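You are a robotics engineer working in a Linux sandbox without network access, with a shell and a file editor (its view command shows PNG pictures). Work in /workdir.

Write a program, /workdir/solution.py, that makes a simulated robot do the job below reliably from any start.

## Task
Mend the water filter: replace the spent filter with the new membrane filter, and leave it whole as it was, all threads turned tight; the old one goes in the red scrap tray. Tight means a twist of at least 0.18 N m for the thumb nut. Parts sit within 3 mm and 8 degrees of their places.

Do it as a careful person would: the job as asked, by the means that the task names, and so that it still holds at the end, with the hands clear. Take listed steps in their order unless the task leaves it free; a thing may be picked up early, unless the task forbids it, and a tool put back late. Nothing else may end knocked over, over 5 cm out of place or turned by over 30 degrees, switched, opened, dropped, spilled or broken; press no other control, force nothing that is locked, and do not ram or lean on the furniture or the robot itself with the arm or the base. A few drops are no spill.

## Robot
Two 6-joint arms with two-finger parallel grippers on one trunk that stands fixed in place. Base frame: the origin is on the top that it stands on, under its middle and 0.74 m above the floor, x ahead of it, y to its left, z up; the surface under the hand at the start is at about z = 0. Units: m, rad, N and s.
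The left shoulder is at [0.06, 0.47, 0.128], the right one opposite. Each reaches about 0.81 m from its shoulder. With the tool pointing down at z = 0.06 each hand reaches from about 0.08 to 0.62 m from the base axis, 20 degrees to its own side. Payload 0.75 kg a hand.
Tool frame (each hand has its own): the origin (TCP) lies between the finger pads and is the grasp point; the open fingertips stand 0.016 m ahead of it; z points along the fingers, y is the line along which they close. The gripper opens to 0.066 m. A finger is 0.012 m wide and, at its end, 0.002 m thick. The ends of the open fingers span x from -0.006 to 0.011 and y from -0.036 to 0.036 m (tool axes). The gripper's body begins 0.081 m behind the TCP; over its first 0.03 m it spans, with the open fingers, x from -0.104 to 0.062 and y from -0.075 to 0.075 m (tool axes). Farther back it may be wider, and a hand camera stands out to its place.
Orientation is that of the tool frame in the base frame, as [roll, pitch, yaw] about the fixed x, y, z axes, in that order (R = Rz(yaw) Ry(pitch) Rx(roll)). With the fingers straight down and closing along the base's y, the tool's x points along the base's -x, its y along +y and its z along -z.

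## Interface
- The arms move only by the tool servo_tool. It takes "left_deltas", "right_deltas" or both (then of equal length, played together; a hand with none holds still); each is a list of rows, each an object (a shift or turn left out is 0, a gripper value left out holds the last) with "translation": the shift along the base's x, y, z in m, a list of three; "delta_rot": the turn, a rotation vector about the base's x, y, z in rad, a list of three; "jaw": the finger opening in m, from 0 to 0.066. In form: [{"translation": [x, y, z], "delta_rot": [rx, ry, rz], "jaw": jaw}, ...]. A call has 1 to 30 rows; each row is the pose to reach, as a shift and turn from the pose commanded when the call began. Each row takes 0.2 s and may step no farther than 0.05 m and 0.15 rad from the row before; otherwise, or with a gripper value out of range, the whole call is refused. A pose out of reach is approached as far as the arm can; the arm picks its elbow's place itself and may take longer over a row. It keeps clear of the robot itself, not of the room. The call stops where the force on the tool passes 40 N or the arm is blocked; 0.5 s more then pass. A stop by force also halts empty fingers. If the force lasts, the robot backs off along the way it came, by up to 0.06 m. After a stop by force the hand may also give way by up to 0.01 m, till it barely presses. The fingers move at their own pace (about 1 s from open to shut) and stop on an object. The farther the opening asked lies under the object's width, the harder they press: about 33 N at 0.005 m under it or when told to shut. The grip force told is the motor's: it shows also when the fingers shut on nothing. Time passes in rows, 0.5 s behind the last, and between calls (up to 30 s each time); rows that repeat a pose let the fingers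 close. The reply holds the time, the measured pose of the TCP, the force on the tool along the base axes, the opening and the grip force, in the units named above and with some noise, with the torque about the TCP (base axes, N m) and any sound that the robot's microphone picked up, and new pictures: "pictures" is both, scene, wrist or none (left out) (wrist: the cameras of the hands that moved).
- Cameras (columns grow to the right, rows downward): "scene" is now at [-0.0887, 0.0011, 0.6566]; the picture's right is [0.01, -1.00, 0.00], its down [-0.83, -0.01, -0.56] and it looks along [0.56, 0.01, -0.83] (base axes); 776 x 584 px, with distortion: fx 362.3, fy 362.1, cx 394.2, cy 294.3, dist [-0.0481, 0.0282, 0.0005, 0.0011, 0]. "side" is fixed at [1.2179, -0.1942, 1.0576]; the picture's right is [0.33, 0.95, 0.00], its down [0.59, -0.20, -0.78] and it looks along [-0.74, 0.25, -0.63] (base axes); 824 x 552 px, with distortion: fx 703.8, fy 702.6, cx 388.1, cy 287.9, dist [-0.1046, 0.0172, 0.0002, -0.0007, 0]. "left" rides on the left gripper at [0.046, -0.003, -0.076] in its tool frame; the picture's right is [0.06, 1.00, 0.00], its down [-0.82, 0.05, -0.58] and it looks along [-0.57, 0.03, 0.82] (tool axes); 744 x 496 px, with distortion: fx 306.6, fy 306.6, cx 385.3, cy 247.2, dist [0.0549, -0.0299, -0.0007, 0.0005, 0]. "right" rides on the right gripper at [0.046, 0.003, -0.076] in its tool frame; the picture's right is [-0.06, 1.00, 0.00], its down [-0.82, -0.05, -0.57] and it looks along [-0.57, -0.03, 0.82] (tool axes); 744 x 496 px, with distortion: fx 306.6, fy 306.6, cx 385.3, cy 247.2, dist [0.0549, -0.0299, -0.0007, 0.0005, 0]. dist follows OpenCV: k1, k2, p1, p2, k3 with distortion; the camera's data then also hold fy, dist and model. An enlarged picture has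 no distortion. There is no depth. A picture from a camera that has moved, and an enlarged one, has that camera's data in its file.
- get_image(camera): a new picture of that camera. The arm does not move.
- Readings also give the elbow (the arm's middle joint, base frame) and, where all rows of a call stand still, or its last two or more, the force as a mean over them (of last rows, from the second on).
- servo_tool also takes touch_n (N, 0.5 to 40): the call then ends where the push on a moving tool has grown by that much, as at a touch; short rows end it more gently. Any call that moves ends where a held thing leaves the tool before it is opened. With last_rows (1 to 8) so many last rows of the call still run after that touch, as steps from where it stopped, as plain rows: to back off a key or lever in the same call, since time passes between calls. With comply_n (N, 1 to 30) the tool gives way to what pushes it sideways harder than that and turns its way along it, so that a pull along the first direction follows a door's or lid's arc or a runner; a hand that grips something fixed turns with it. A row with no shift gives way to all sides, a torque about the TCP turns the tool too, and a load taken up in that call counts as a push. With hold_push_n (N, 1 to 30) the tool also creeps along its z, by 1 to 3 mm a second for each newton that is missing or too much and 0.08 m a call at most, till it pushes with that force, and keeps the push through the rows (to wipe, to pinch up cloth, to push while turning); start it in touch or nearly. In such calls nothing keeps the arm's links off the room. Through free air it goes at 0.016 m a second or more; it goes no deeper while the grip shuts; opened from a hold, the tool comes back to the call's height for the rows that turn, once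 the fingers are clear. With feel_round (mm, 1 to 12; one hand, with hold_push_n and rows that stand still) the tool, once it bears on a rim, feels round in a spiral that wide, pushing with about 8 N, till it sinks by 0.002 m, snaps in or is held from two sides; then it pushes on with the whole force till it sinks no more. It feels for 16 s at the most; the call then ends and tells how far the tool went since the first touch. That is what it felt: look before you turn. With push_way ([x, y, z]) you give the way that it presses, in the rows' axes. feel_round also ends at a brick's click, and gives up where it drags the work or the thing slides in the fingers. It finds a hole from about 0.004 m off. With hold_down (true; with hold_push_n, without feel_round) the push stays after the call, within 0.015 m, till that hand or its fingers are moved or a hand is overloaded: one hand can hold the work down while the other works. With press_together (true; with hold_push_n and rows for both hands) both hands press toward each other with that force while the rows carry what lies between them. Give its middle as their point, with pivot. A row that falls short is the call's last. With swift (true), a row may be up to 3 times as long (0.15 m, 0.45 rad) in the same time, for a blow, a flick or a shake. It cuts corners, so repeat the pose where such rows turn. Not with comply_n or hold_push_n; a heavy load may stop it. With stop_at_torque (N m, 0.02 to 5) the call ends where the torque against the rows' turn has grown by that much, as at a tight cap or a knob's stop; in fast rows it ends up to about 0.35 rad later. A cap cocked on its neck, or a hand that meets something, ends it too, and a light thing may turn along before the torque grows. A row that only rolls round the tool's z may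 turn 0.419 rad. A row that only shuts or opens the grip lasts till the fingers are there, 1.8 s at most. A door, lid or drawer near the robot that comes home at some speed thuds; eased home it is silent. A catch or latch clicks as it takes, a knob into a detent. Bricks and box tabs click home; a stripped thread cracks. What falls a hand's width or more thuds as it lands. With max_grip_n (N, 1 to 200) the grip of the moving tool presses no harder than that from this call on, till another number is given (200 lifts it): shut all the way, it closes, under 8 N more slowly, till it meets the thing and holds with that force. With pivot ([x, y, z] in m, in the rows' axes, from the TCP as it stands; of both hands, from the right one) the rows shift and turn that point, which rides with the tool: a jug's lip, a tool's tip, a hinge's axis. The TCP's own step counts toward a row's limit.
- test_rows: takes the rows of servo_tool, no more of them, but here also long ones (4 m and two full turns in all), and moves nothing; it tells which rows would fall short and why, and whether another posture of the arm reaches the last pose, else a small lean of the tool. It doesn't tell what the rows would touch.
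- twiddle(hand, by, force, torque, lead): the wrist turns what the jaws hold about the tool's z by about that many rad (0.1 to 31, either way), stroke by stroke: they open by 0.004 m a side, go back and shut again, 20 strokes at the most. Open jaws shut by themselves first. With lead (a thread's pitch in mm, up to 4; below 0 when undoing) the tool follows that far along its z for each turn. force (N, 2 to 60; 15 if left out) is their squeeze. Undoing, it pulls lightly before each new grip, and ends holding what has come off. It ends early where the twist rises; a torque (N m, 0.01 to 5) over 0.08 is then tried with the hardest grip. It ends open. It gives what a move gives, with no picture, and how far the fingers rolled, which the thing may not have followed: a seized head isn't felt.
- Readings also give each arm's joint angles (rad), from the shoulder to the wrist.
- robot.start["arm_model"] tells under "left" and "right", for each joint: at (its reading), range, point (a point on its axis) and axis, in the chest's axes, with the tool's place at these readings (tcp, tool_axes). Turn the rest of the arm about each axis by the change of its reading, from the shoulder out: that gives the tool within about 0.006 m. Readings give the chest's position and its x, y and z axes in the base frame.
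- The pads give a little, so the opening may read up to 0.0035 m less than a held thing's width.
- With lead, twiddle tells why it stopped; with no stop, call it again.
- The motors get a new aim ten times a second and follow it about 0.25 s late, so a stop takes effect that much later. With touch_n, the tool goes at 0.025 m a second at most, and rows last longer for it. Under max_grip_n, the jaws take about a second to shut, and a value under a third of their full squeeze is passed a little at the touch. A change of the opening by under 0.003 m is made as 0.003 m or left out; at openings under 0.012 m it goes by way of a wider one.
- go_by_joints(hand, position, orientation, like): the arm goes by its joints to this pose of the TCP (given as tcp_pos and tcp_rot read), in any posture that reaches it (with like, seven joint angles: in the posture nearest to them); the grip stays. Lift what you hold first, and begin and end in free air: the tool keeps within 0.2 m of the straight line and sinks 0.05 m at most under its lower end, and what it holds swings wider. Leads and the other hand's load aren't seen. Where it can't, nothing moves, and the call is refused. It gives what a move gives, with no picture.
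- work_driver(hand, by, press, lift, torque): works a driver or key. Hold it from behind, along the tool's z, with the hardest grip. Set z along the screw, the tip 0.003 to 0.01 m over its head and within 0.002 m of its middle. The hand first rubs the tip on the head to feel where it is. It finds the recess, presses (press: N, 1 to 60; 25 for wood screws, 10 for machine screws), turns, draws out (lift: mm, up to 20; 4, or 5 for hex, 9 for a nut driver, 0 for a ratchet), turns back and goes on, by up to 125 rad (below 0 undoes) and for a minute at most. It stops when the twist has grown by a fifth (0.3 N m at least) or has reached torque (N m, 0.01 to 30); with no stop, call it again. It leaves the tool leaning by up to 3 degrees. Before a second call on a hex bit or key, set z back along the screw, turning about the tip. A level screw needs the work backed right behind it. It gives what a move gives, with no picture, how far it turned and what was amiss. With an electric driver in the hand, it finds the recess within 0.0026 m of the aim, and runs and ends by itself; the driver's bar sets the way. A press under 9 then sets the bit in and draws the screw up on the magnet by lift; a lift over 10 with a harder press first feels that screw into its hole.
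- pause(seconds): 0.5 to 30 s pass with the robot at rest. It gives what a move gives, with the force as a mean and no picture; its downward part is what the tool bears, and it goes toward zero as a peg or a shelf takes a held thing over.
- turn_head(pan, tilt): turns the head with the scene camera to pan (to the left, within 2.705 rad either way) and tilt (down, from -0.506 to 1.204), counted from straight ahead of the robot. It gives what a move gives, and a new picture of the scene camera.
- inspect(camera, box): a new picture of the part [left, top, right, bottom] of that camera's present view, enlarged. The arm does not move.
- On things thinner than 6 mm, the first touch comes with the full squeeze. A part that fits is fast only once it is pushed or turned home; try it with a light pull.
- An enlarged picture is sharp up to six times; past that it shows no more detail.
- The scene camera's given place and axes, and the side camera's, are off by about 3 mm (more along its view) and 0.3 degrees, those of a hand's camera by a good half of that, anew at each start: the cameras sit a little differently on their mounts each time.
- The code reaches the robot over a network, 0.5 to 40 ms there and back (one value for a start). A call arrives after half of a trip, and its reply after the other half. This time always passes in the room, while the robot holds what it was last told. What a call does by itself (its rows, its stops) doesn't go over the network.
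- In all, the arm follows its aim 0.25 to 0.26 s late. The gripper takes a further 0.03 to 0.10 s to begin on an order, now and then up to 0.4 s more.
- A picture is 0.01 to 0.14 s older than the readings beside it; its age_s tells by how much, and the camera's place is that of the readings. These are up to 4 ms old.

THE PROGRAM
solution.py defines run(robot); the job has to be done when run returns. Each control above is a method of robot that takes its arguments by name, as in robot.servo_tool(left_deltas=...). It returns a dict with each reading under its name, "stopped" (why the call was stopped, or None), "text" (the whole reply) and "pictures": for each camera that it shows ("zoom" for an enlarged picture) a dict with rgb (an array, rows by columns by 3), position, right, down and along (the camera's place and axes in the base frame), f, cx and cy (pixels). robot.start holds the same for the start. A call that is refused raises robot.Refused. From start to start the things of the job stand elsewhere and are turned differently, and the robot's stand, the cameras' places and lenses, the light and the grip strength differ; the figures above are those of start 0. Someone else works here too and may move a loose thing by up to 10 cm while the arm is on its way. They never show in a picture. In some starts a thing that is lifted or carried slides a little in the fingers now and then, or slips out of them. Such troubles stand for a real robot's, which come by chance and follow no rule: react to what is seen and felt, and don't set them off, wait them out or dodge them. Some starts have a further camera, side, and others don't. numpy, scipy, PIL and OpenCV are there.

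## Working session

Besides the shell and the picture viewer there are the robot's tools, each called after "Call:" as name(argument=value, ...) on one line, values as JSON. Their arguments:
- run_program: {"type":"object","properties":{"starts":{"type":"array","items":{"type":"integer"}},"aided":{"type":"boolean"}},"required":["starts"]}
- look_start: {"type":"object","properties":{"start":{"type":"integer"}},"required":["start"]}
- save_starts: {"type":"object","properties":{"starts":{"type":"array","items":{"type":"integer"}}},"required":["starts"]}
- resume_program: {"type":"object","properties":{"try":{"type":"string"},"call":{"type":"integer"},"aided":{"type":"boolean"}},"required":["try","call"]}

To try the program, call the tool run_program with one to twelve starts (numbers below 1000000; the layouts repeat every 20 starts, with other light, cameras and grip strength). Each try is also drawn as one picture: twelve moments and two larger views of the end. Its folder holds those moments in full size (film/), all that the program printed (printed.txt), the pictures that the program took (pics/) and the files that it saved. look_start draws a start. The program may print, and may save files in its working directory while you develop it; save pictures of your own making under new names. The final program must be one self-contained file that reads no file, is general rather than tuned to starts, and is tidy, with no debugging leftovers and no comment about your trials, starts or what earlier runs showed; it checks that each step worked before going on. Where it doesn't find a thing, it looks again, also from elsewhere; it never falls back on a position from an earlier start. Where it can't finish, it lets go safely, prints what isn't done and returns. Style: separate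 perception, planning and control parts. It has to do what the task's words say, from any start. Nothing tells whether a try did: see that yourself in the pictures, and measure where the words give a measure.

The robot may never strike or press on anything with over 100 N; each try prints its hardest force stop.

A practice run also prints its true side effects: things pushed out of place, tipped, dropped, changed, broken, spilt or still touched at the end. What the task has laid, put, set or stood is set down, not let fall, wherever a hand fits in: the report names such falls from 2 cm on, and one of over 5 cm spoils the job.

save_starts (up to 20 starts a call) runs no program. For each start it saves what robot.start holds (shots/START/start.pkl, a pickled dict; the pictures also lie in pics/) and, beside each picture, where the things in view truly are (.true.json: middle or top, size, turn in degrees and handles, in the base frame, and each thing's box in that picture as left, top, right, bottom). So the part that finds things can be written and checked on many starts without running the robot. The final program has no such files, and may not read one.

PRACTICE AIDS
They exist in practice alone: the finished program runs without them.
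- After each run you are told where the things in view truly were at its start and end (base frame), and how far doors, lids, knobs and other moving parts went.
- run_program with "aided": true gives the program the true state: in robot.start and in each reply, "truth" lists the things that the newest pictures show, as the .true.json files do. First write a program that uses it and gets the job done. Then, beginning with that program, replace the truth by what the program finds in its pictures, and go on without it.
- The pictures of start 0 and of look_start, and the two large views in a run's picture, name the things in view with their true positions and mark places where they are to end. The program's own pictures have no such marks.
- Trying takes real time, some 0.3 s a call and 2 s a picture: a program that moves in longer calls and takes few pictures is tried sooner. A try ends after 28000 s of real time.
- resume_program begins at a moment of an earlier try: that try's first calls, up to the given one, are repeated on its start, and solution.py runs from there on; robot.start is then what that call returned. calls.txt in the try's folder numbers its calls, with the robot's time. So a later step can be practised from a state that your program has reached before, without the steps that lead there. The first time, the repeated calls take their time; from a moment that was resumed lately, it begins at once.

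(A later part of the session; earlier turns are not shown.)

```bash
cd /workdir && head -c 9000 runs/011_start44/trace.txt
```

```text
#0 t0 ===== 0 look the kit over
#2 t0 l look True 0.93/145 corr [-2.2 -2.8 4.6][0.4 0.4 1.8] |
#4 t3 l go [-83.3 422.4 301.8] miss [0.7 -0.4 -1.8][0.0 0.2 0.1] q [ 0.49 -0.48  1.8   0.01  1.81  0.46] lean 0
#5 t3 l look True 0.86/280 corr [-1.6 0.9 -2.5][-0.0 0.2 0.1] |
#6 t3 r look True 0.78/655 corr [1.0 -0.9 1.9][1.1 3.0 -0.7] |
#8 t8 r go [-82.2 -318.9 300.3] miss [-0.3 0.3 -0.3][-0.1 0.1 -0.0] q [ 0.53 -0.48  1.8  -0.06  1.81  0.5 ] lean 0
#9 t8 r look True 0.91/417 corr [2.9 1.2 -2.0][-0.0 0.0 -0.0] |
#11 t8    find True loose scrap tray err[-1.4 -1.2 -0.5] z9.0 tilt 0.0/0 yaw 0.3/0
#13 t8    find True loose new filter err[1.0 0.1 -0.5] z9.0 tilt 0.0/0 yaw 0.0/0
#13 t8    label +-0 new filter err[1.0 0.1 -0.5] z9.0 tilt 0.0/0 yaw 0.0/0
#14 t14 checkpoint 1
#14 t14 ===== 1 pull the right pipe link off
#15 t19 r go [-0.0 -61.5 228.4] miss [0.2 1.0 1.6][0.4 -0.0 0.0] q [ 0.97  0.29  1.18 -0.06  1.66 -0.64] lean 0
#16 t19 r look True 0.95/768 corr [0.5 0.7 0.3][-0.1 0.1 0.0] | right pipe link err[0.5 -0.3 0.1] z158.1 tilt 0.0/0 yaw 0.2/0 0.98/135;
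#17 t20 r move [0.3 -59.6 212.7] miss [0.0 -1.1 -0.6][0.1 -0.2 -0.3]
#18 t20 r look True 0.95/786 corr [0.0 0.1 0.0][-0.0 -0.0 0.0] | right pipe link err[0.6 -0.2 0.1] z158.1 tilt 0.0/0 yaw 0.2/0 0.99/155;
#18 t20 r settle [0.1 -1.0 -0.6][0.1 -0.2 -0.3] -> [0.1 -1.0 -0.6][0.1 -0.2 -0.3]
#19 t22 r move [0.2 -59.5 187.4] miss [0.1 -1.1 -2.3][-0.4 0.1 -0.3]
#20 t23 r settle [0.1 -1.1 -2.3][-0.4 0.1 -0.3] -> [-0.2 -0.2 0.4][0.1 -0.0 0.0]
#22 t25 r grip (0,) moved [-0.3 0.3 -0.2][0.1 0.1 0.0] w 0.0112
#23 t26      !! servo_tool None pop
#23 t26 r move [0.1 -60.4 198.0] miss [0.1 0.2 1.5][0.1 -0.0 -0.1]
#24 t28 r move [-0.2 -60.8 211.7] miss [0.4 0.7 2.8][0.2 -0.0 -0.0]
#25 t29 r move [0.2 -60.1 227.6] miss [-0.0 -0.1 2.0][0.1 0.0 -0.2]
#26 t29 r look True 0.97/387 corr [0.0 0.0 0.1][-0.1 0.0 0.0] | right pipe link err[0.6 -0.3 0.3] z201.3 tilt 0.2/0 yaw 0.5/0 0.92/65; hold [0.1 -0.0 -0.0][-0.0 -0.0 0.0]
#27 t37 r go [-209.6 -218.2 71.4] miss [0.4 0.2 0.0][-0.0 0.0 0.1] q [ 1.36 -0.35  2.49 -0.06  1.   -0.25] lean 0
#28 t37 r look True 1.00/147 corr [0.1 0.0 0.0][-0.0 -0.0 0.0] | right pipe link err[1.7 -1.0 -1.2] z44.8 tilt 0.3/0 yaw 0.2/0 0.86/87; hold [-0.0 -0.0 0.2][-0.1 -0.3 -0.0]
#29 t39 r move [-208.9 -218.2 30.2] miss [-0.4 0.2 0.3][-0.0 0.2 0.1]
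#30 t39 r look True 0.99/120 corr [-0.1 0.0 -0.0][-0.0 0.0 0.0] | right pipe link err[1.2 -2.1 -1.3] z3.7 tilt 0.2/0 yaw 0.2/0 0.99/100; hold [0.0 0.1 0.1][-0.1 -0.1 -0.1]
#30 t39 r settle [-0.3 0.3 0.3][0.1 0.2 0.0] -> [-0.3 0.3 0.3][0.1 0.2 0.0]
#31 t40 r push -3.0 moved [-0.4 -0.2 -0.3][-0.0 -0.0 -0.0] [-209.4 -218.4 29.9] F [2.  0.3 6. ] w 0.0112
#32 t41 r push -4.5 moved [-0.5 -0.9 -1.0][-0.0 0.0 -0.1] [-209.9 -219.3 28.9] F [1.3 2.1 7.6] w 0.0112
#33 t42 r push -4.5 moved [-0.6 -1.1 -0.8][-0.2 0.1 0.1] [-210.5 -220.4 28.1] F [0.1 1.1 6.2] w 0.0112
#35 t44 r grip (0.031,) moved [-0.4 -0.1 -0.3][-0.0 0.1 -0.0] w 0.0314
#36 t46 r move [-211.7 -221.0 72.2] miss [0.7 0.5 0.6][0.1 -0.1 0.1]
#37 t46 r look True 1.00/323 corr [-0.5 -0.0 0.6][-0.0 0.0 0.1] | right pipe link err[0.6 -1.3 0.0] z0.0 tilt 0.0/0 yaw -0.6/-1 0.99/133;
#38 t47 checkpoint 2
#38 t47 ===== 2 pull the left pipe link off
#40 t55 r go [-82.4 -319.4 300.0] miss [-0.1 -0.3 -0.0][-0.1 0.2 -0.2] q [ 0.54 -0.49  1.8  -0.06  1.82  0.5 ] lean 0
#41 t60 l go [0.6 60.4 227.7] miss [-0.9 0.4 2.7][-0.5 -0.1 -0.3] q [ 1.    0.56  0.78  0.09  1.65 -0.58] lean 9
#42 t60 l look True 0.65/431 corr [8.5 -3.1 -4.3][0.2 0.6 -0.1] | left pipe link err[-1.0 2.3 -0.1] z157.9 tilt 0.0/0 yaw 0.2/0 0.31/39;
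#43 t60 l look True 0.68/474 corr [-0.0 0.0 -0.0][0.0 0.0 -0.0] | left pipe link err[-1.4 2.1 -0.1] z157.9 tilt 0.0/0 yaw 0.3/0 0.30/36;
#43 t60 PRINT While trying to pull the left pipe link off: the left pipe link is not seen in its place.
#44 t62 l move [9.6 56.0 270.0] miss [1.0 -0.5 -1.5][0.1 -0.1 -0.0]
#45 t68 l go [-81.3 417.7 300.0] miss [-0.3 0.8 -0.0][0.1 0.4 -0.1] q [ 0.5  -0.48  1.8  -0.    1.8   0.47] lean 0
#48 t68    find True fitted left pipe link err[-0.0 -0.3 -0.1] z157.9 tilt 0.0/0 yaw 0.2/0
#48 t68    recovered
#49 t78 l go [-0.4 62.2 230.8] miss [-0.2 -1.5 -0.7][0.1 -0.2 -0.0] q [ 1.03  0.6   0.69  0.05  1.77 -0.56] lean 5
#50 t78 l look True 0.68/513 corr [-1.2 1.0 -1.0][0.1 0.3 0.1] | left pipe link err[-1.7 -1.6 -0.2] z157.8 tilt 0.0/0 yaw 0.2/0 0.22/32;
#51 t78 l look True 0.68/512 corr [-0.0 0.0 -0.0][0.0 0.0 0.0] | left pipe link err[-1.7 -1.7 -0.2] z157.8 tilt 0.0/0 yaw 0.2/0 0.26/37;
#51 t78 PRINT While trying to pull the left pipe link off: the left pipe link is not seen in its place.
#52 t79 l move [0.8 65.0 274.7] miss [-0.6 -0.4 0.1][-0.3 0.1 -0.1]
#53 t84 l go [-79.3 420.8 300.3] miss [-1.7 1.3 -0.3][0.1 0.5 0.3] q [ 0.5  -0.48  1.79 -0.    1.8   0.46] lean 0
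#56 t84    find True fitted left pipe link err[0.0 -0.3 -0.2] z157.8 tilt 0.0/0 yaw 0.2/0
#56 t84    recovered
#57 t94 l go [-0.5 61.4 230.4] miss [0.0 -0.7 -0.4][0.1 0.1 0.0] q [ 1.03  0.6   0.68  0.04  1.77 -0.56] lean 5
#58 t94 l look True 0.74/555 corr [-0.8 0.8 -0.5][0.0 0.3 0.0] | left pipe link err[-1.9 -4.3 -0.2] z157.8 tilt 0.0/0 yaw 0.4/0 0.27/39;
#59 t94 l look True 0.75/559 corr [-0.0 0.0 -0.0][0.0 0.0 -0.0] | left pipe link err[-1.8 -4.6 -0.2] z157.8 tilt 0.0/0 yaw 0.4/0 0.33/47;
#59 t94 PRINT While trying to pull the left pipe link off: the left pipe link is not seen in its place.
#60 t96 l move [1.0 67.4 274.7] miss [-0.5 -1.0 0.2][0.1 -0.0 0.0]
#61 t102 l go [-79.4 424.5 300.0] miss [-1.3 0.4 -0.0][0.0 0.2 0.1] q [ 0.5  -0.48  1.79 -0.    1.81  0.46] lean 0
#64 t102    find True fitted left pipe link err[0.1 -0.3 -0.3] z157.7 tilt 0.0/0 yaw 0.2/0
#64 t102    recovered
#65 t112 l go [-0.0 60.2 228.2] miss [-0.3 0.4 1.7][-0.0 -0.2 -0.2] q [ 1.03  0.61  0.66  0.05  1.78 -0.55] lean 5
#66 t112 l look True 0.75/556 corr [-0.1 0.8 -0.3][0.1 0.1 0.0] | left pipe link err[-1.8 -4.9 -0.3] z157.7 tilt 0.0/0 yaw 0.3/0 0.30/44;
#67 t112 l look True 0.76/561 corr [-0.0 0.0 -0.0][0.0 0.0 -0.0] | left pipe link err[-1.8 -5.3 -0.3] z157.7 tilt 0.0/0 yaw 0.4/0 0.28/40;
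#67 t112 PRINT While trying to pull the left pipe link off: the left pipe link is not seen in its place.
#68 t113 l move [2.3 66.6 273.9] miss [-0.7 -0.6 -1.0][0.1 0.2 -0.2]
#69 t119 l go [-80.2 425.3 299.8] miss [-0.5 0.5 0.2][-0.1 0.2 0.1] q [ 0.5  -0.48  1.8  -0.    1.81  0.47] lean 0
#72 t119    find True fitted left pipe link err[-0.1 -0.3 -0.1] z157.9 tilt 0.0/0 yaw 0.2/0
#72 t119    recovered
#73 t129 l go [-0.2 61.3 229.6] miss [-0.3 -0.6 0.5][0.0 -0.1 0.0] q [ 1.03  0.61  0.67  0.05  1.78 -0.56] lean 5
#74 t129 l look True 0.77/572 corr [-0.2 0.7 -0.1][0.0 0.1 0.0] | left pipe link err[-1.6 -5.5 -0.1] z157.9 tilt 0.0/0 yaw 0.3/0 0.33/46;
#75 t129 l look True 0.80/593 corr [-0.0 0.0 -0.0][0.0 0.0 0.0] | left pipe link err[-1.7 -6.2 -0.1] z157.9 tilt 0.0/0 yaw 0.3/0 0.39/57;
#76 t131 l move [-1.2 60.2 211.9] miss [0.4 0.5 0.2][-0.0 0.0 0.2]
#77 t131 l look True 0.75/583 corr [0.0 0.3 -0.2][-0.0 0.0 0.0] | left pipe link err[-1.9 -6.5 -0.1] z157.9 tilt 0.0/0 yaw 0.3/0 0.35/55;
#77 t131 l settle [0.1 -0.1 0.4][-0.0 -0.0 0.2] -> [0.1 -0.1 0.4][-0.0 -0.0 0.2]
#78 t131 l look True 0.77/587 corr [-0.0 0.0 -0.0][0.0 0.0 0.0] | left pipe link err[-1.9 -6.9 -0.1] z157.9 tilt 0.0/0 yaw 0.4/0 0.37/56;
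#79 t132 l move [-0.3 60.2 184.6] miss [-0.6 0.3 0.5][-0.2 -0.1 -0.1]
#79 t132 l settle [-0.5 0.3 0.5][-0.2 -0.1 -0.1] -> [-0.5 0.3 0.5][-0.2 -0.1 -0.1]
#81 t134 l grip (0,) moved [-0.8 0.6 1.2][0.2 0.1 -0.0] w 0.0118
#82 t136      !! servo_tool None pop
#82 t136 l move [-0.8 60.4 195.5] miss [-0.3 0.4 5.3][-0.4 -0.3 0.1]
#83 t138 l move [-0.3 61.2 212.5] miss [-0.8 -0.4 3.3][-0.4 0.1 -0.1]
#84 t139 l move [-0.6 61.0 229.3] miss [-0.5 -0.2 1.5][-0.4 0.1 -0.1]
#85 t139 l look True 0.90/380 corr [-0.1 0.5 -0.0][-0.0 0.0 -0.1] | left pipe link err[-2.7 -10.3 -0.1] z201.9 tilt 0.6/1 yaw 0.5/0 0.17/15; hold [-3.2 0.3 -0.2][-0.5 -0.2 -0.0]
#86 t144 l go [-149.4 198.6 81.7] miss [-0.3 0.2 -0.3][0.0 0.3 -0.2] q [ 1.23  0.03  2.06  0.04  0.97 -0.38] lean 5
#87 t144 l look True 0.56/129 corr [-0.5 1.5 0.2][-0.0 0.1 0.2] | left pipe link err[-1.1 -6.4 1.5] z54.5 tilt 0.4/1 yaw 0.7/0 0.94/88; hold [-3.2 0.4 -0.2][-0.8 -0.1 -0.0]
#88 t146 l move [-149.6 198.7 40.7] miss [-0.1 0.1 -0.2][0.1 -0.1 0.1]
#89 t146 l look True 0.59/122 corr [0.5 0.0 -0.1][0.0 -0.0 0.1] | left pipe link err[-1.4 -5.8 1.2] z13.2 tilt 0.0/1 yaw 0.3/0 0.99/94; hold [-3.1 0.4 -0.2][-0.8 -0.1 0.0]
#89 t146 l settle [-0.6 0.1 -0.2][0.0 -0.0 -0.0] -> [-0.6 0.1 -0.2][0.0 -0.0 -0.0]
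#90 t148 l push -3.0 moved [-0.2 0.2 -1.8][0.2 0.1 -0.0] [-149.3 198.9 38.8] F [ 1.  -2.6  6.3] w 0.0118
#91 t149 l push -3.0 moved [0.1 0.4 -0.8][0.1 0.0 -0.0] [-149.2 199.3 38.0] F [ 0.  -0.3  9.5] w 0.0118
#92 t150 l push -3.0 moved [-0.0 -0.1 -0.1][-0.0 -0.0 -0.0] [-149.2 199.2 37.9] F [-2.9  7.7  8.4] w 0.0118
#93 t151 l push -4.5 moved [-0.1 -0.0 -0.1][0.0 -0.0 0.0] [-149.3 199.2 37.8] F [ 0.  -0.9 15.8] w 0.01
```

```bash
cd /workdir && cat src/c_vision.py
```

```text
# ======================================================================================
# Perception: pictures, and fitting the solids' outlines to them
# ======================================================================================

class View:
    """A picture with its lens. Points and rays are in the camera's frame."""

    def __init__(self, picture):
        self.rgb = np.ascontiguousarray(picture["rgb"]).astype(np.float32)
        self.size = np.array(self.rgb.shape[1::-1])
        self.focal = np.array([picture["f"], picture.get("fy") or picture["f"]], float)
        self.centre = np.array([picture["cx"], picture["cy"]], float) - 0.5
        self.bend = np.array(picture["dist"], float) if picture.get("dist") is not None else np.zeros(5)
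        axes = np.array([picture["right"], picture["down"], picture["along"]], float).T
        self.told = pose(picture["position"], Rotation.from_matrix(axes).as_matrix())
        self.place = self.told.copy()

    def distorted(self, flat):
        k1, k2, p1, p2, k3 = self.bend
        x, y = flat[..., 0], flat[..., 1]
        r2 = np.minimum(x * x + y * y, 2.6)
        radial = 1 + r2 * (k1 + r2 * (k2 + r2 * k3))
        return np.stack([x * radial + 2 * p1 * x * y + p2 * (r2 + 2 * x * x),
                         y * radial + p1 * (r2 + 2 * y * y) + 2 * p2 * x * y], axis=-1)

    def project(self, points):
        flat = points[..., :2] / np.maximum(points[..., 2:], 1e-4)
        return self.distorted(flat) * self.focal + self.centre

    def rays(self, pixels):
        bent = (np.asarray(pixels, float) - self.centre) / self.focal
        flat = bent
        for _ in range(6 if self.bend.any() else 0):
            flat = flat + bent - self.distorted(flat)
        return unit(np.concatenate([flat, np.ones_like(flat[..., :1])], axis=-1))

    def pixels_of(self, world_points):
        return self.project(apply(inverse(self.place), world_points))

    def point_at(self, pixel, height):
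        ray = self.rays(pixel) @ self.place[:3, :3].T
        return self.place[:3, 3] + ray * ((height - self.place[2, 3]) / ray[..., 2:])

    def contains(self, pixels, margin=3):
        return np.all((pixels > margin) & (pixels < self.size - 1 - margin), axis=-1)

    def colours(self, pixels):
        count = pixels.size // 2
        sheet = np.resize(np.asarray(pixels, np.float32), (count // 512 + 1, 512, 2))
        found = cv2.remap(self.rgb, sheet, None, cv2.INTER_LINEAR, borderMode=cv2.BORDER_REPLICATE)
        return found.reshape(-1, 3)[:count].reshape(pixels.shape[:-1] + (3,))


def colour_features(rgb):
    """Redness, blueness and brightness, all on a log scale."""
    logs = np.log(np.asarray(rgb, np.float32) + 12)
    return np.stack([logs[..., 0] - logs[..., 1], logs[..., 2] - logs[..., 1], logs.max(-1)], axis=-1)


def likeness(features, material):
    """From 0 to 1: how well colours suit a material (an index, or one index for each colour)."""
    red, blue, red_spread, blue_spread, darkest, brightest = np.moveaxis(MATERIAL_TABLE[material], -1, 0)
    outside = np.maximum(np.maximum(darkest - features[..., 2], features[..., 2] - brightest), 0)
    return np.exp(-0.5 * (((features[..., 0] - red) / red_spread) ** 2
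                          + ((features[..., 1] - blue) / blue_spread) ** 2 + (outside / 0.18) ** 2))


def cast(view, bodies, rays):
    """For each ray: the distance to the first solid, its material and the number of its body."""
    depth = np.full(len(rays), np.inf)
    material = np.full(len(rays), MATERIAL["unknown"])
    owner = np.full(len(rays), -1)
    for number, body in enumerate(bodies):
        camera = inverse(body.place) @ view.place
        eye, local = camera[:3, 3], rays @ camera[:3, :3].T
        for solid in body.solids:
            offset = solid.middle - eye
            near = np.flatnonzero(offset @ offset - np.maximum(local @ offset, 0) ** 2 <= solid.radius ** 2)
            if len(near):
                reach = solid.hit(eye, local[near])
                closer = reach < depth[near]
                near = near[closer]
                depth[near], material[near], owner[near] = reach[closer], MATERIAL[solid.material], number
                if solid.label:
                    height = eye[2] + depth[near] * local[near, 2]
                    material[near[(height > solid.label[0]) & (height < solid.label[1])]] = MATERIAL["unknown"]
    return depth, material, owner


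class Outline:
    """The points of the bodies' edges (or of 'only' some) that a view shows between two materials."""

    def __init__(self, view, bodies, spacing=4.0, only=None):
        points, steps, owners, solids = [], [], [], []
        for number, body in enumerate(bodies):
            eye = apply(inverse(body.place), view.place[:3, 3])
            for index, solid in enumerate(body.solids if only is None or body in only else []):
                local, step = solid.edges(eye)
                points.append(local)
                steps.append(step)
                owners.append(np.full(len(local), number))
                solids.append(np.full(len(local), index))
        self.view, self.bodies = view, bodies
        self.points, self.owner, self.solid = np.vstack(points), np.concatenate(owners), np.concatenate(solids)
        seen = self.in_camera()
        pixels = view.project(seen)
        along = view.project(self.in_camera(self.points + np.vstack(steps))) - pixels
        length = norm(along) * (view.contains(pixels) & (seen[:, 2] > 0.4 * norm(seen)))
        keep = np.flatnonzero(np.diff(np.floor(np.cumsum(length) / spacing), prepend=0) > 0)
        normal = unit(along[keep]) @ np.array([[0, 1], [-1, 0]])
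        probes = pixels[keep, None] + normal[:, None] * np.array([-2.4, -0.6, 0, 0.6, 2.4])[:, None]
        depth, material, _ = (a.reshape(-1, 5) for a in cast(view, bodies, view.rays(probes.reshape(-1, 2))))
        clear = ((depth[:, 2] > norm(seen[keep]) - 0.6 * MM) & (material[:, 1] != material[:, 3])
                 & (material[:, 0] == material[:, 1]) & (material[:, 3] == material[:, 4])
                 & np.all(material != MATERIAL["hidden"], axis=1))
        self.index = keep = keep[clear]
        self.points, self.owner, self.solid = self.points[keep], self.owner[keep], self.solid[keep]
        self.pixels, self.normal, self.sides = pixels[keep], normal[clear], material[clear][:, [0, 4]]

    def in_camera(self, points=None):
        points = self.points if points is None else points
        frames = np.array([inverse(self.view.place) @ body.place for body in self.bodies])[self.owner]
        return np.einsum("nij,nj->ni", frames[:, :3, :3], points) + frames[:, :3, 3]

    def offsets(self):
        """How far each point has moved along its normal since the outline was made, in pixels."""
        return np.sum((self.view.project(self.in_camera()) - self.pixels) * self.normal, axis=1)

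    def search(self, reach, keep=3):
        """Finds the likeliest steps of colour across each edge, within so many pixels."""
        pad = 5
        half = int(2 * reach) + pad
        across = np.arange(-half, half + 1) * 0.5
        line = self.pixels[:, None] + self.normal[:, None] * across[:, None]
        aside = self.normal[:, None, ::-1] * (1, -1)
        profile = sum(self.view.colours(line + k * aside) for k in (-1, 0, 1)) / 3
        slope = norm(profile[:, pad + 1:-pad + 3] + profile[:, pad:-pad + 2]
                     - profile[:, pad - 2:-pad] - profile[:, pad - 3:-pad - 1]) / 2
        before, middle, after = slope[:, :-2], slope[:, 1:-1], slope[:, 2:]
        features = colour_features(profile)
        suits = (np.sqrt(likeness(features[:, 1:-2 * pad + 1], self.sides[:, :1]) + 0.002)
                 * np.sqrt(likeness(features[:, 2 * pad - 1:-1], self.sides[:, 1:]) + 0.002))
        score = suits * middle ** 2 / (middle ** 2 + 18 ** 2)
        score *= (middle >= before) & (middle > after) & self.view.contains(line[:, pad:-pad], 1)
        where = across[pad:-pad] + 0.25 * (before - after) / np.minimum(before - 2 * middle + after, -1e-6)
        best = np.argsort(-score, axis=1)[:, :keep]
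        self.found, self.score = np.take_along_axis(where, best, 1), np.take_along_axis(score, best, 1)

    def match(self, blur):
        """For each point the miss to its likeliest step, in pixels, and how sure that is (0 to 1)."""
        miss = self.found - self.offsets()[:, None]
        weight = self.score / (1 + (miss / (2 * blur)) ** 2) ** 2
        best = np.argmax(weight, axis=1)[:, None]
        return np.take_along_axis(miss, best, 1)[:, 0], np.take_along_axis(weight, best, 1)[:, 0]

    def gradients(self):
        """The points in the world, and the change of their offsets with a shift of them."""
        seen = self.in_camera()
        base = self.view.project(seen)
        slopes = [np.sum((self.view.project(seen + 1e-5 * axis) - base) * self.normal, axis=1) / 1e-5
                  for axis in np.eye(3)]
        return apply(self.view.place, seen), np.array(slopes).T @ self.view.place[:3, :3].T


class Freedom:
    """Views and bodies that may move as one, about a frame, by about 'spread' along and about its axes."""

    def __init__(self, members, frame, spread):
        self.members = members
        self.frame = frame.copy()
        self.spread = np.array(spread, float)
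        self.moved = np.zeros(6)
        self.doubt = self.spread.copy()

    def move(self, step):
        after = tidied(self.frame @ pose(step[:3], turn(step[3:])))
        for member in self.members:
            member.place = tidied(after @ inverse(self.frame) @ member.place)
        self.frame = after
        self.moved += step

    def columns(self, outline, points, slopes):
        sign = np.array([body in self.members for body in outline.bodies], float)[outline.owner]
        sign -= outline.view in self.members
        axes = self.frame[:3, :3]
        return sign[:, None] * np.c_[slopes @ axes, np.cross(points - self.frame[:3, 3], slopes) @ axes]


def sweep(view, bodies, freedom, reach, only=None):
    """Tries many steps within a freedom's spread at once, and makes the one that meets most edges."""
    outline = Outline(view, bodies, 4.0, only)
    if len(outline.points):
        outline.search(reach, keep=4)
        steps = np.random.default_rng(0).normal(size=(1500, 6)) * freedom.spread * np.linspace(0, 1.3, 1500)[:, None]
        offsets = steps @ freedom.columns(outline, *outline.gradients()).T
        met = outline.score / (1 + ((outline.found - offsets[..., None]) / (1 + reach / 12)) ** 2)
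        freedom.move(steps[np.argmax(met.max(axis=2).sum(axis=1))])


def fit(sights, freedoms, reaches=(12, 4), only=None):
    """Moves the freedoms till the outlines lie on the edges of the pictures; sights are (view, bodies)."""
    spread = np.concatenate([freedom.spread for freedom in freedoms])
    outlines = []
    for reach in reaches:
        outlines = [Outline(view, bodies, 4.0 if reach < 6 else 6.0, only) for view, bodies in sights]
        outlines = [outline for outline in outlines if len(outline.points)]
        for outline in outlines:
            outline.search(reach)
        for blur in np.geomspace(reach / 2, max(reach / 10, 0.4), 6):
            moved = np.concatenate([freedom.moved for freedom in freedoms])
            matrix, pull = np.eye(len(spread)), -moved / np.maximum(spread, 1e-12)
            for outline in outlines:
                miss, weight = outline.match(blur)
                points, slopes = outline.gradients()
                rows = np.hstack([freedom.columns(outline, points, slopes) for freedom in freedoms]) * spread
                weighted = rows.T * weight / (3 * blur) ** 2
                matrix += weighted @ rows
                pull += weighted @ miss
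            cover = np.linalg.inv(matrix)
            step, doubt = cover @ pull * spread, np.sqrt(np.diag(cover)) * spread
            for number, freedom in enumerate(freedoms):
                freedom.move(step[6 * number:6 * number + 6])
                freedom.doubt = doubt[6 * number:6 * number + 6]
    return outlines


def agreement(outlines, bodies):
    """The share of the bodies' outline that lies on fitting edges, and the number of such points."""
    hits = [np.zeros(0, bool)]
    for outline in outlines:
        miss, weight = outline.match(0.8)
        mine = np.array([body in bodies for body in outline.bodies])[outline.owner]
        hits.append(((np.abs(miss) < 1.2) & (weight > 0.1))[mine])
    hits = np.concatenate(hits)
    return (float(hits.mean()) if len(hits) else 0.0), int(hits.sum())


def coarse_turn(view, bodies, reach):
    """Turns the view, by up to so many radians, till the colours lie where the bodies put them."""
    grid = np.stack(np.meshgrid(np.arange(6, view.size[0], 12.0), np.arange(6, view.size[1], 12.0)), -1)
    rays = view.rays(grid.reshape(-1, 2))
    _, material, _ = cast(view, bodies, rays)
    known = material > MATERIAL["hidden"]
    rays, material = rays[known], material[known]
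    small = cv2.resize(view.rgb, None, fx=0.25, fy=0.25, interpolation=cv2.INTER_AREA)
    features = colour_features(small)
    maps = np.array([likeness(features, m) for m in range(len(MATERIALS))])
    maps = (maps + 0.03) / (maps.mean(axis=(1, 2), keepdims=True) + 0.03)
    maps = np.log(maps) * (likeness(features, MATERIAL["black"]) < 0.5)
    maps = np.pad(maps, ((0, 0), (1, 1), (1, 1)))
    best, span = np.zeros(3), reach
    while span > 0.25 * DEG:
        steps = np.linspace(-span, span, 7)
        trials = best + np.stack(np.meshgrid(steps, steps, steps), -1).reshape(-1, 3)
        cells = view.project(rays @ Rotation.from_rotvec(trials).as_matrix()) / 4 + 1.125
        columns = np.clip(cells[..., 0].astype(int), 0, maps.shape[2] - 1)
        rows = np.clip(cells[..., 1].astype(int), 0, maps.shape[1] - 1)
        best, span = trials[np.argmax(maps[material, rows, columns].sum(axis=1))], span * 0.4
    view.place = view.place @ pose(rotation=turn(best))


class Evidence:
    """Where a picture shows a material that the known bodies do not account for."""

    CELL = 3

    def __init__(self, view, bodies, material):
        small = cv2.resize(view.rgb, tuple(view.size // self.CELL), interpolation=cv2.INTER_AREA)
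        self.view, self.scale = view, view.size / small.shape[1::-1]
        cells = grid(np.arange(small.shape[1]), np.arange(small.shape[0]))
        depth, known, _ = cast(view, bodies, view.rays((cells + 0.5) * self.scale - 0.5))
        self.depth, known = depth.reshape(small.shape[:2]), known.reshape(small.shape[:2])
        features = colour_features(small)
        self.wanted = np.minimum(3 * likeness(features, MATERIAL[material]), 1)
        self.odds = self.wanted - likeness(features, known) * (known > MATERIAL["hidden"]) * self.wanted

    def score(self, points, normals, size):
        """How well sets of surface points (the last two axes) lie in a patch of that material, about so large."""
        facing = np.sum((self.view.place[:3, 3] - points) * normals, axis=-1) > 0
        seen = apply(inverse(self.view.place), points)
        pixels = self.view.project(seen)
        window = int(3 * size / np.median(norm(seen)) * self.view.focal[0] / self.CELL) + 3
        odds = self.odds - 0.7 * cv2.blur(self.wanted, (window, window))
        column, row = np.moveaxis(np.clip(pixels / self.scale, 0, np.array(odds.shape[::-1]) - 1).astype(int), -1, 0)
        shown = self.view.contains(pixels) & (seen[..., 2] > 0) & (self.depth[row, column] > norm(seen) - 8 * MM)
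        return np.sum(odds[row, column] * shown * facing, axis=-1) / (1 + np.sum(facing, axis=-1))


def shown_colours(view, bodies, points):
    """The colour features at points of the bodies' surfaces, and which of them the view shows."""
    seen = apply(inverse(view.place), points)
    pixels = view.project(seen)
    shown = view.contains(pixels) & (seen[:, 2] > 0) & (cast(view, bodies, unit(seen))[0] > norm(seen) - 2 * MM)
    return colour_features(view.colours(pixels)), shown
```

```bash
cd /workdir && cat src/d_scene.py; cat relook.py
```

```text
# ======================================================================================
# Perception: the scene, with where each thing is believed to be
# ======================================================================================

FITTED, LOOSE, HELD, LOST = "fitted", "loose", "held", "lost"
STANDING = np.eye(4)
SIDES = {"left": 1, "right": -1}

# Where a part is pinched, above its underside, and how wide it is there; how much deeper the middle
# of the pads goes; and whether it is a level pipe there, which can also be taken from the side
Grasp = collections.namedtuple("Grasp", "height width depth pipe", defaults=(0.0, False))
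# The height at which a part begins to enter its seat, how far to the side it may then be,
# and how far from its middle its two openings are
Entry = collections.namedtuple("Entry", "height play span")


class Part(Body):
    """A thing that can move. 'seat' is its place in the rack's frame. 'rests' are the ways it
    can lie on a flat top, each with the turn after which it looks the same (0: any turn).
    'lay_by' is the spot, in the rack's frame, near which it is best put aside."""

    def __init__(self, name, solids, material, rests, seat=None, grasp=None, entry=None, lay_by=None):
        super().__init__(name, solids)
        self.material, self.rests, self.seat = material, rests, seat
        self.grasp, self.entry, self.lay_by = grasp, entry, lay_by
        self.state = LOST if seat is None else FITTED
        self.points = self.skin()
        low, high = self.points.min(0), self.points.max(0)
        self.middle, self.size = (low + high) / 2, float(np.median(high - low))
        self.round = rests[0][1] == 0

    @property
    def centre(self):
        return apply(self.place, self.middle)

    @property
    def tilt(self):
        return angle_between(self.place[:3, 2], EZ)

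    @property
    def stands(self):
        return self.tilt < 20 * DEG

    def stand_in(self, place):
        """A twin of the part at a place where it is going to be."""
        twin = copy.copy(self)
        twin.place = place
        return twin

    def core(self, count=100):
        """Some points just under the surface where that has the part's own colour, and its normals there."""
        points = np.vstack([solid.skin() for solid in self.solids if solid.material == self.material])
        low, high = self.solids[0].label or (np.inf, np.inf)
        points = points[(points[:, 2] < low) | (points[:, 2] > high)]
        points = points[np.random.default_rng(0).permutation(len(points))[:count]]
        body = Body(self.name, self.solids)
        normals = unit(np.array([body.distance(points + MM * axis) - body.distance(points - MM * axis)
                                 for axis in np.eye(3)]).T)
        return points - 2 * MM * normals, normals


def on_its_side(axis, height):
    return pose((0, 0, height), turn(axis * np.pi / 2))


def new_filter(name, colour, seat=None, lay_by=(-0.08, 0.17, 0)):
    rests = [(STANDING, 0), (on_its_side(EY, FILTER_RADIUS), 2 * np.pi)]
    return Part(name, filter_solids(colour), colour, rests, seat, Grasp(0.138, 2 * NIPPLE_RADIUS),
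                Entry(BASE_TOP, 2 * MM, 0), lay_by)


def level_freedom(members, position, shift, spin=0.0):
    return Freedom(members, pose(position), [shift, shift, 0, 0, 0, spin])


def camera_freedom(view):
    """A fixed camera may be a little off its told place."""
    freedom = Freedom([view], view.place, [3 * MM] * 3 + [0.3 * DEG] * 3)
    error = inverse(view.told) @ view.place
    freedom.moved = np.r_[error[:3, 3], turn_vector(error[:3, :3])]
    return freedom


class Scene:
    def __init__(self):
        self.board = Body("board", board_solids())
        self.rack = Body("rack", rack_solids())
        self.tray = Part("scrap tray", tray_solids(), "red", [(STANDING, np.pi)])
        self.fresh = new_filter("new filter", FRESH, lay_by=(-0.065, -0.30, 0))
        self.bar = Part("clamp bar", bar_solids(), "steel", [(STANDING, np.pi)], pose((0, 0, BAR_Z)),
                        Grasp(0.0085, BAR_SIZE[0]), Entry(STUD_TOP, 1.2 * MM, STUD_Y), (-0.12, -0.035, 0))
        self.studs, self.nuts, self.links = {}, {}, {}
        for side, sign in SIDES.items():
            self.studs[side] = Part(f"{side} stud", stud_solids(), "screw", [(STANDING, 0)],
                                    pose((0, sign * STUD_Y, BAR_Z)))
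            self.nuts[side] = Part(f"{side} thumb nut", nut_solids(), "black",
                                   [(STANDING, 0), (on_its_side(EY, NUT_RADIUS), np.pi)],
                                   pose((0, sign * STUD_Y, NUT_Z)), Grasp(0.0115, 2 * NUT_RADIUS),
                                   Entry(STUD_TOP, 1.0 * MM, 0), (0.03, sign * 0.41, 0))
            self.links[side] = Part(f"{side} pipe link", link_solids(), "white",
                                    [(STANDING, np.pi), (on_its_side(EY, 0.0125), 2 * np.pi)],
                                    pose((0, sign * PITCH, LINK_Z)), Grasp(PIPE_Z, 2 * PIPE_RADIUS, 0.0076, True),
                                    Entry(FOOT_Z + FILTER_HEIGHT, 1.3 * MM, PITCH / 2), (-0.13, sign * 0.23 - 0.035, 0))
        self.filters = [new_filter("spent filter" if colour == SPENT else f"{colour} filter", colour, np.eye(4))
                        for colour in FITTED_COLOURS]
        self.spent = self.filters[FITTED_COLOURS.index(SPENT)]
        self.parts = [self.tray, self.fresh, self.bar, *self.filters,
                      *self.studs.values(), *self.nuts.values(), *self.links.values()]
        self.stock(FITTED_COLOURS)
        for part in self.assembly()[1:]:
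            part.place = self.seat_of(part)
        self.rack_doubt = 3 * MM
        self.label_votes = np.zeros(180)
        self.arms = []

    def stock(self, colours):
        """Gives the filters their slots, from left to right."""
        self.filters.sort(key=lambda part: colours.index(part.material))
        for part, y in zip(self.filters, SLOT_YS):
            part.seat = pose((0, y, FOOT_Z))
            part.place = self.seat_of(part)
        self.fresh.seat = self.spent.seat

    def put_rack(self, place):
        step = place @ inverse(self.rack.place)
        for body in self.assembly():
            body.place = tidied(step @ body.place)

    def seat_of(self, part):
        return self.rack.place @ part.seat

    def assembly(self):
        return [self.rack] + [part for part in self.parts if part.state == FITTED]

    def bodies(self, without=()):
        things = [self.board, self.rack] + [part for part in self.parts if part.state != LOST]
        return [thing for thing in things if thing not in without]

    def screens(self, without=None):
        """The hands, which hide what is behind them."""
        return [Body("hand", gripper_solids() + finger_solids(arm.width), arm.pose)
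                for arm in self.arms if arm is not without]

    def loose(self):
        return [part for part in self.parts if part.state == LOOSE]

    def ring(self):
        return Body("ring", self.board.solids[-1:], self.board.place)

    def in_slots(self):
        """The filters that are in the rack, from left to right."""
        return [self.fresh if part is self.spent and self.fresh.state == FITTED else part for part in self.filters]

    def mat_margin(self, points):
        """How far points lie inside the mat's edge."""
        return np.min(MAT_SIZE / 2 - np.abs(apply(inverse(self.board.place), points)[..., :2]), axis=-1)

    def rack_freedom(self, doubt):
        return level_freedom(self.assembly(), self.rack.place[:3, 3], doubt, doubt / STUD_Y)

    def engaged(self, part):
        """Whether a part is on or in its seat, with all its openings."""
        highest = part.place[2, 3] + abs(part.place[2, 1]) * part.entry.span
        return norm((part.place - self.seat_of(part))[:2, 3]) < 5 * MM and highest < part.entry.height - 2 * MM

    def has_room(self, part):
        """Whether a loose part is clear of the other things; the board's ring and the tray are hollow."""
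        others = self.bodies([part, self.board, self.tray] + [self.spent] * (part is self.tray))
        return all(body.distance(apply(part.place, part.points)).min() > -4 * MM for body in others)

    def in_tray(self, part):
        return bool(np.all(np.abs(apply(inverse(self.tray.place), part.centre)[:2]) < np.array(TRAY_SIZE[:2]) / 2))

    def mat_in(self, view):
        """Roughly where the board's blue mat is in a picture of the whole table, or None."""
        cells = grid(np.arange(0.0, 0.8, 0.004), np.arange(-0.7, 0.7, 0.004), [MAT_TOP]).reshape(350, 200, 3)
        pixels = view.pixels_of(cells)
        blue = (likeness(colour_features(view.colours(pixels)), MATERIAL["mat"]) > 0.1) & view.contains(pixels)
        blue = cv2.morphologyEx(blue.astype(np.uint8), cv2.MORPH_OPEN, np.ones((4, 4)))
        count, labels, sizes, _ = cv2.connectedComponentsWithStats(cv2.dilate(blue, np.ones((5, 5))))
        if count < 2:
            return None
        patch = cells[(labels == 1 + np.argmax(sizes[1:, -1])) & (blue > 0)]
        (x, y), _, angle = cv2.minAreaRect(patch[:, :2].astype(np.float32))
        return upright((x, y, 0), wrapped(4 * angle * DEG) / 4)

    def survey(self, view):
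        """Finds the board and the rack in a picture of the whole table, and tells whether it did."""
        mat = self.mat_in(view)
        if mat is None:
            return False
        before = self.board.place, self.rack.place
        self.board.place = mat
        fit([(view, [self.board])], [camera_freedom(view), level_freedom([self.board], mat[:3, 3], 0.02, 0.05)],
            (24, 12, 6))
        board, eye = self.board.place, view.place
        for spot in sorted(grid(*[np.arange(-3, 4) * 0.04] * 2, [0]), key=norm):
            self.board.place, view.place = board, eye
            self.put_rack(board @ pose(spot))
            for doubt, reaches in ((0.03, (24, 12, 6)), (0.005, (6, 3))):
                freedoms = [camera_freedom(view), level_freedom([self.board], board[:3, 3], 0.005, 0.02)]
                outlines = fit([(view, self.bodies())], freedoms + [self.rack_freedom(doubt)], reaches)
                if self.spent.state == FITTED:
                    self.stock(self.colours_in_rack(view))
            if agreement(outlines, [self.board])[0] > 0.35 and agreement(outlines, self.assembly())[0] > 0.5:
                self.rack_doubt = 3 * MM
                return True
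        self.board.place = before[0]
        self.put_rack(before[1])
        return False

    def register(self, view):
        """Corrects the place of a fixed camera by what it shows, and gives the outlines in it."""
        return fit([(view, self.bodies())], [camera_freedom(view)], (12, 6, 3))

    def colours_in_rack(self, view):
        angle, z = grid(np.arange(24) * np.pi / 12, [0.024, 0.030, 0.106, 0.112]).T
        ring = np.c_[FILTER_RADIUS * np.cos(angle), FILTER_RADIUS * np.sin(angle), z]
        suits = []
        for part in self.filters:
            features, shown = shown_colours(view, self.bodies(), apply(part.place, ring))
            suits.append([likeness(features[shown], MATERIAL[colour]).sum() for colour in FITTED_COLOURS])
        return [FITTED_COLOURS[index] for index in linear_sum_assignment(suits, maximize=True)[1]]

    def candidates(self, evidence, part, around, reach, count):
        """Resting places of a part, within reach of a point, at which its colour shows; best first."""
        step = max(min(part.size / 5, 0.012), reach / 45)
        span = np.arange(-reach, reach + step, step)
        spots = grid(around[0] + span, around[1] + span, [0.0])
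        spots = spots[apply(inverse(self.board.place), spots)[:, 0] < MAT_SIZE[0] / 2 + 0.03]
        spots[:, 2] = MAT_TOP * (self.mat_margin(spots) > 0)
        found = []
        points, normals = part.core()
        for rest, period in part.rests:
            for yaw in np.arange(-period / 2, period / 2 + 0.01, 15 * DEG):
                place = upright((0, 0, 0), yaw) @ rest
                place = shifted(place, -apply(place, part.middle) * (1, 1, 0))
                score = evidence.score(spots[:, None] + apply(place, points), normals @ place[:3, :3].T, part.size)
                for _ in range(3):
                    best = np.argmax(score)
                    found.append((score[best], shifted(place, spots[best]), spots[best], id(rest)))
                    score[norm(spots - spots[best]) < part.size] = -1
        chosen = []
        for trial in sorted(found, key=lambda trial: -trial[0]):
            if trial[0] > 0.04 and all(norm(trial[2] - c[2]) > part.size or trial[3] != c[3] for c in chosen):
                chosen.append(trial)
        return [trial[1] for trial in chosen[:count]]

    def find(self, view, part):
        """Searches a picture for a part: in its seat, near its last place and all over the table.
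        Tells whether it is there."""
        bodies = self.bodies([part]) + self.screens() + [part]
        evidence = Evidence(view, bodies[:-1], part.material)
        trials = [(place, LOOSE) for around, reach in ((part.centre, 0.15), (self.board.place[:3, 3], 0.45))
                  for place in self.candidates(evidence, part, around, reach, 4)]
        if part.seat is not None and not any(other.seat is part.seat for other in self.assembly()[1:]):
            trials.append((self.seat_of(part), FITTED))
        best = (0.0, part.place, part.state)
        for part.place, state in trials:
            scale = view.focal[0] / norm(part.centre - view.place[:3, 3])
            for doubt in (0.012, 0.006):
                freedom = level_freedom([part], part.centre, doubt, 12 * doubt)
                if state == FITTED:
                    freedom = Freedom([part], part.place, [0.5 * MM, 0.5 * MM, doubt / 2, 0, 0, 0])
                sweep(view, bodies, freedom, min(2.5 * doubt * scale, 50), [part])
            share, count = agreement(fit([(view, bodies)], [freedom], (6, 3), [part]), [part])
            framed = view.contains(view.pixels_of(apply(part.place, part.points))).mean() > 0.8
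            if share > 0.62 and count >= 12 and framed and (state == FITTED or self.has_room(part)):
                best = max(best, (share * count ** 0.3, part.place, state), key=lambda trial: trial[0])
        score, part.place, part.state = best
        return score > 0

    def read_label(self, view):
        """Adds what a picture shows of the new filter's label, and turns the filter's frame so that
        the label faces its -x. Tells how uncertain that turn still is."""
        angles = np.arange(180) * 2 * DEG
        z, angle = grid(np.linspace(*LABEL_HEIGHTS, 9)[1:-1], angles).T
        out = np.c_[np.cos(angle), np.sin(angle), 0 * z]
        points = apply(self.fresh.place, out * FILTER_RADIUS + np.outer(z, EZ))
        features, shown = shown_colours(view, self.bodies() + self.screens(), points)
        eye = apply(inverse(self.fresh.place), view.place[:3, 3]) * (1, 1, 0)
        facing = np.clip(np.sum(unit(eye - out * FILTER_RADIUS) * out, axis=1) - 0.3, 0, 0.5)
        yellow = np.clip((features[:, 0] - features[:, 1] - 0.25) / 0.3, 0, 1)
        sharpness = view.focal[0] / norm(self.fresh.centre - view.place[:3, 3]) / 500
        self.label_votes += np.mean(((1 - 2 * yellow) * facing * shown).reshape(180, -1), axis=1) * sharpness
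        label = np.where(np.abs(wrapped(angles - np.pi)) < LABEL_HALF_ANGLE, 1.0, -1.0)
        scores = np.array([np.roll(label, shift) @ self.label_votes for shift in range(180)])
        best = int(np.argmax(scores))
        self.fresh.place = self.fresh.place @ upright((0, 0, 0), angles[best])
        self.label_votes = np.roll(self.label_votes, -best)
        return float(np.abs(wrapped(angles[scores > scores[best] - 0.6] - angles[best])).max())


"""relook.py RUN N [N...]: redo the logged looks with the present code and draw them"""
import sys,os,pickle,glob
import numpy as np
from PIL import Image
np.set_printoptions(precision=2,suppress=True,linewidth=200)
src=''.join(open(f'/workdir/src/{f}.py').read() for f in 'a_geom b_kit c_vision d_scene e_arm f_plan g_hand h_job z_dev'.split())
exec(compile(src,'src','exec'))
D={}; exec(open('/workdir/dev.py').read(),D); loadlog,pic,tile=D['loadlog'],D['pic'],D['tile']
D.update({k:v for k,v in globals().items() if k in('Outline','cast','apply','inverse')}); draw=D['draw']
class Fake:
    Refused=Exception
    def __init__(s,L):
        s.start=dict(L[0][4]); s.start['pictures']={c:pic(L[0][4],c) for c in L[0][4]['pictures']}
def looks(run):
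    out={}
    with open(sorted(glob.glob(f'/workdir/runs/{run}*/looks.pkl'))[0],'rb') as f:
        while True:
            try: l=pickle.load(f); out[l[0]]=l
            except EOFError: return out
def setup(run):
    L=loadlog(run); number=run.split('start')[1].split('_')[0]
    F=Fake(L)
    if 'arm_model' not in F.start or F.start['clock']>0.5: F.start=pickle.load(open(f'/workdir/ck/{number}.start','rb'))
    return {l[0]:l for l in L},looks(run),F
def prepare(ctx,n):
    L,K,F=ctx; _,side,names,st=K[n]; job=Job(F); restore(job,st); h=job.hands[side]
    return job,h,View(pic(L[n][4])),[p for p in job.scene.parts if p.name in names]
if __name__=='__main__':
    ctx=setup(sys.argv[1]); ims=[]
    for n in map(int,sys.argv[2:]):
        job,h,view,parts=prepare(ctx,n); pre=h.arm.pose
        ok=h.locate(view,parts); print(n,ok,fpose(difference(h.arm.pose,pre)),[(b.name,)+agreement(h.outlines,[b]) for b in job.scene.bodies() if agreement(h.outlines,[b])[1]])
        ims.append(draw(view,job.scene.bodies()+[h.fingers],scale=1))
    tile(ims,min(2,len(ims)),'/workdir/v/relook.png')
```

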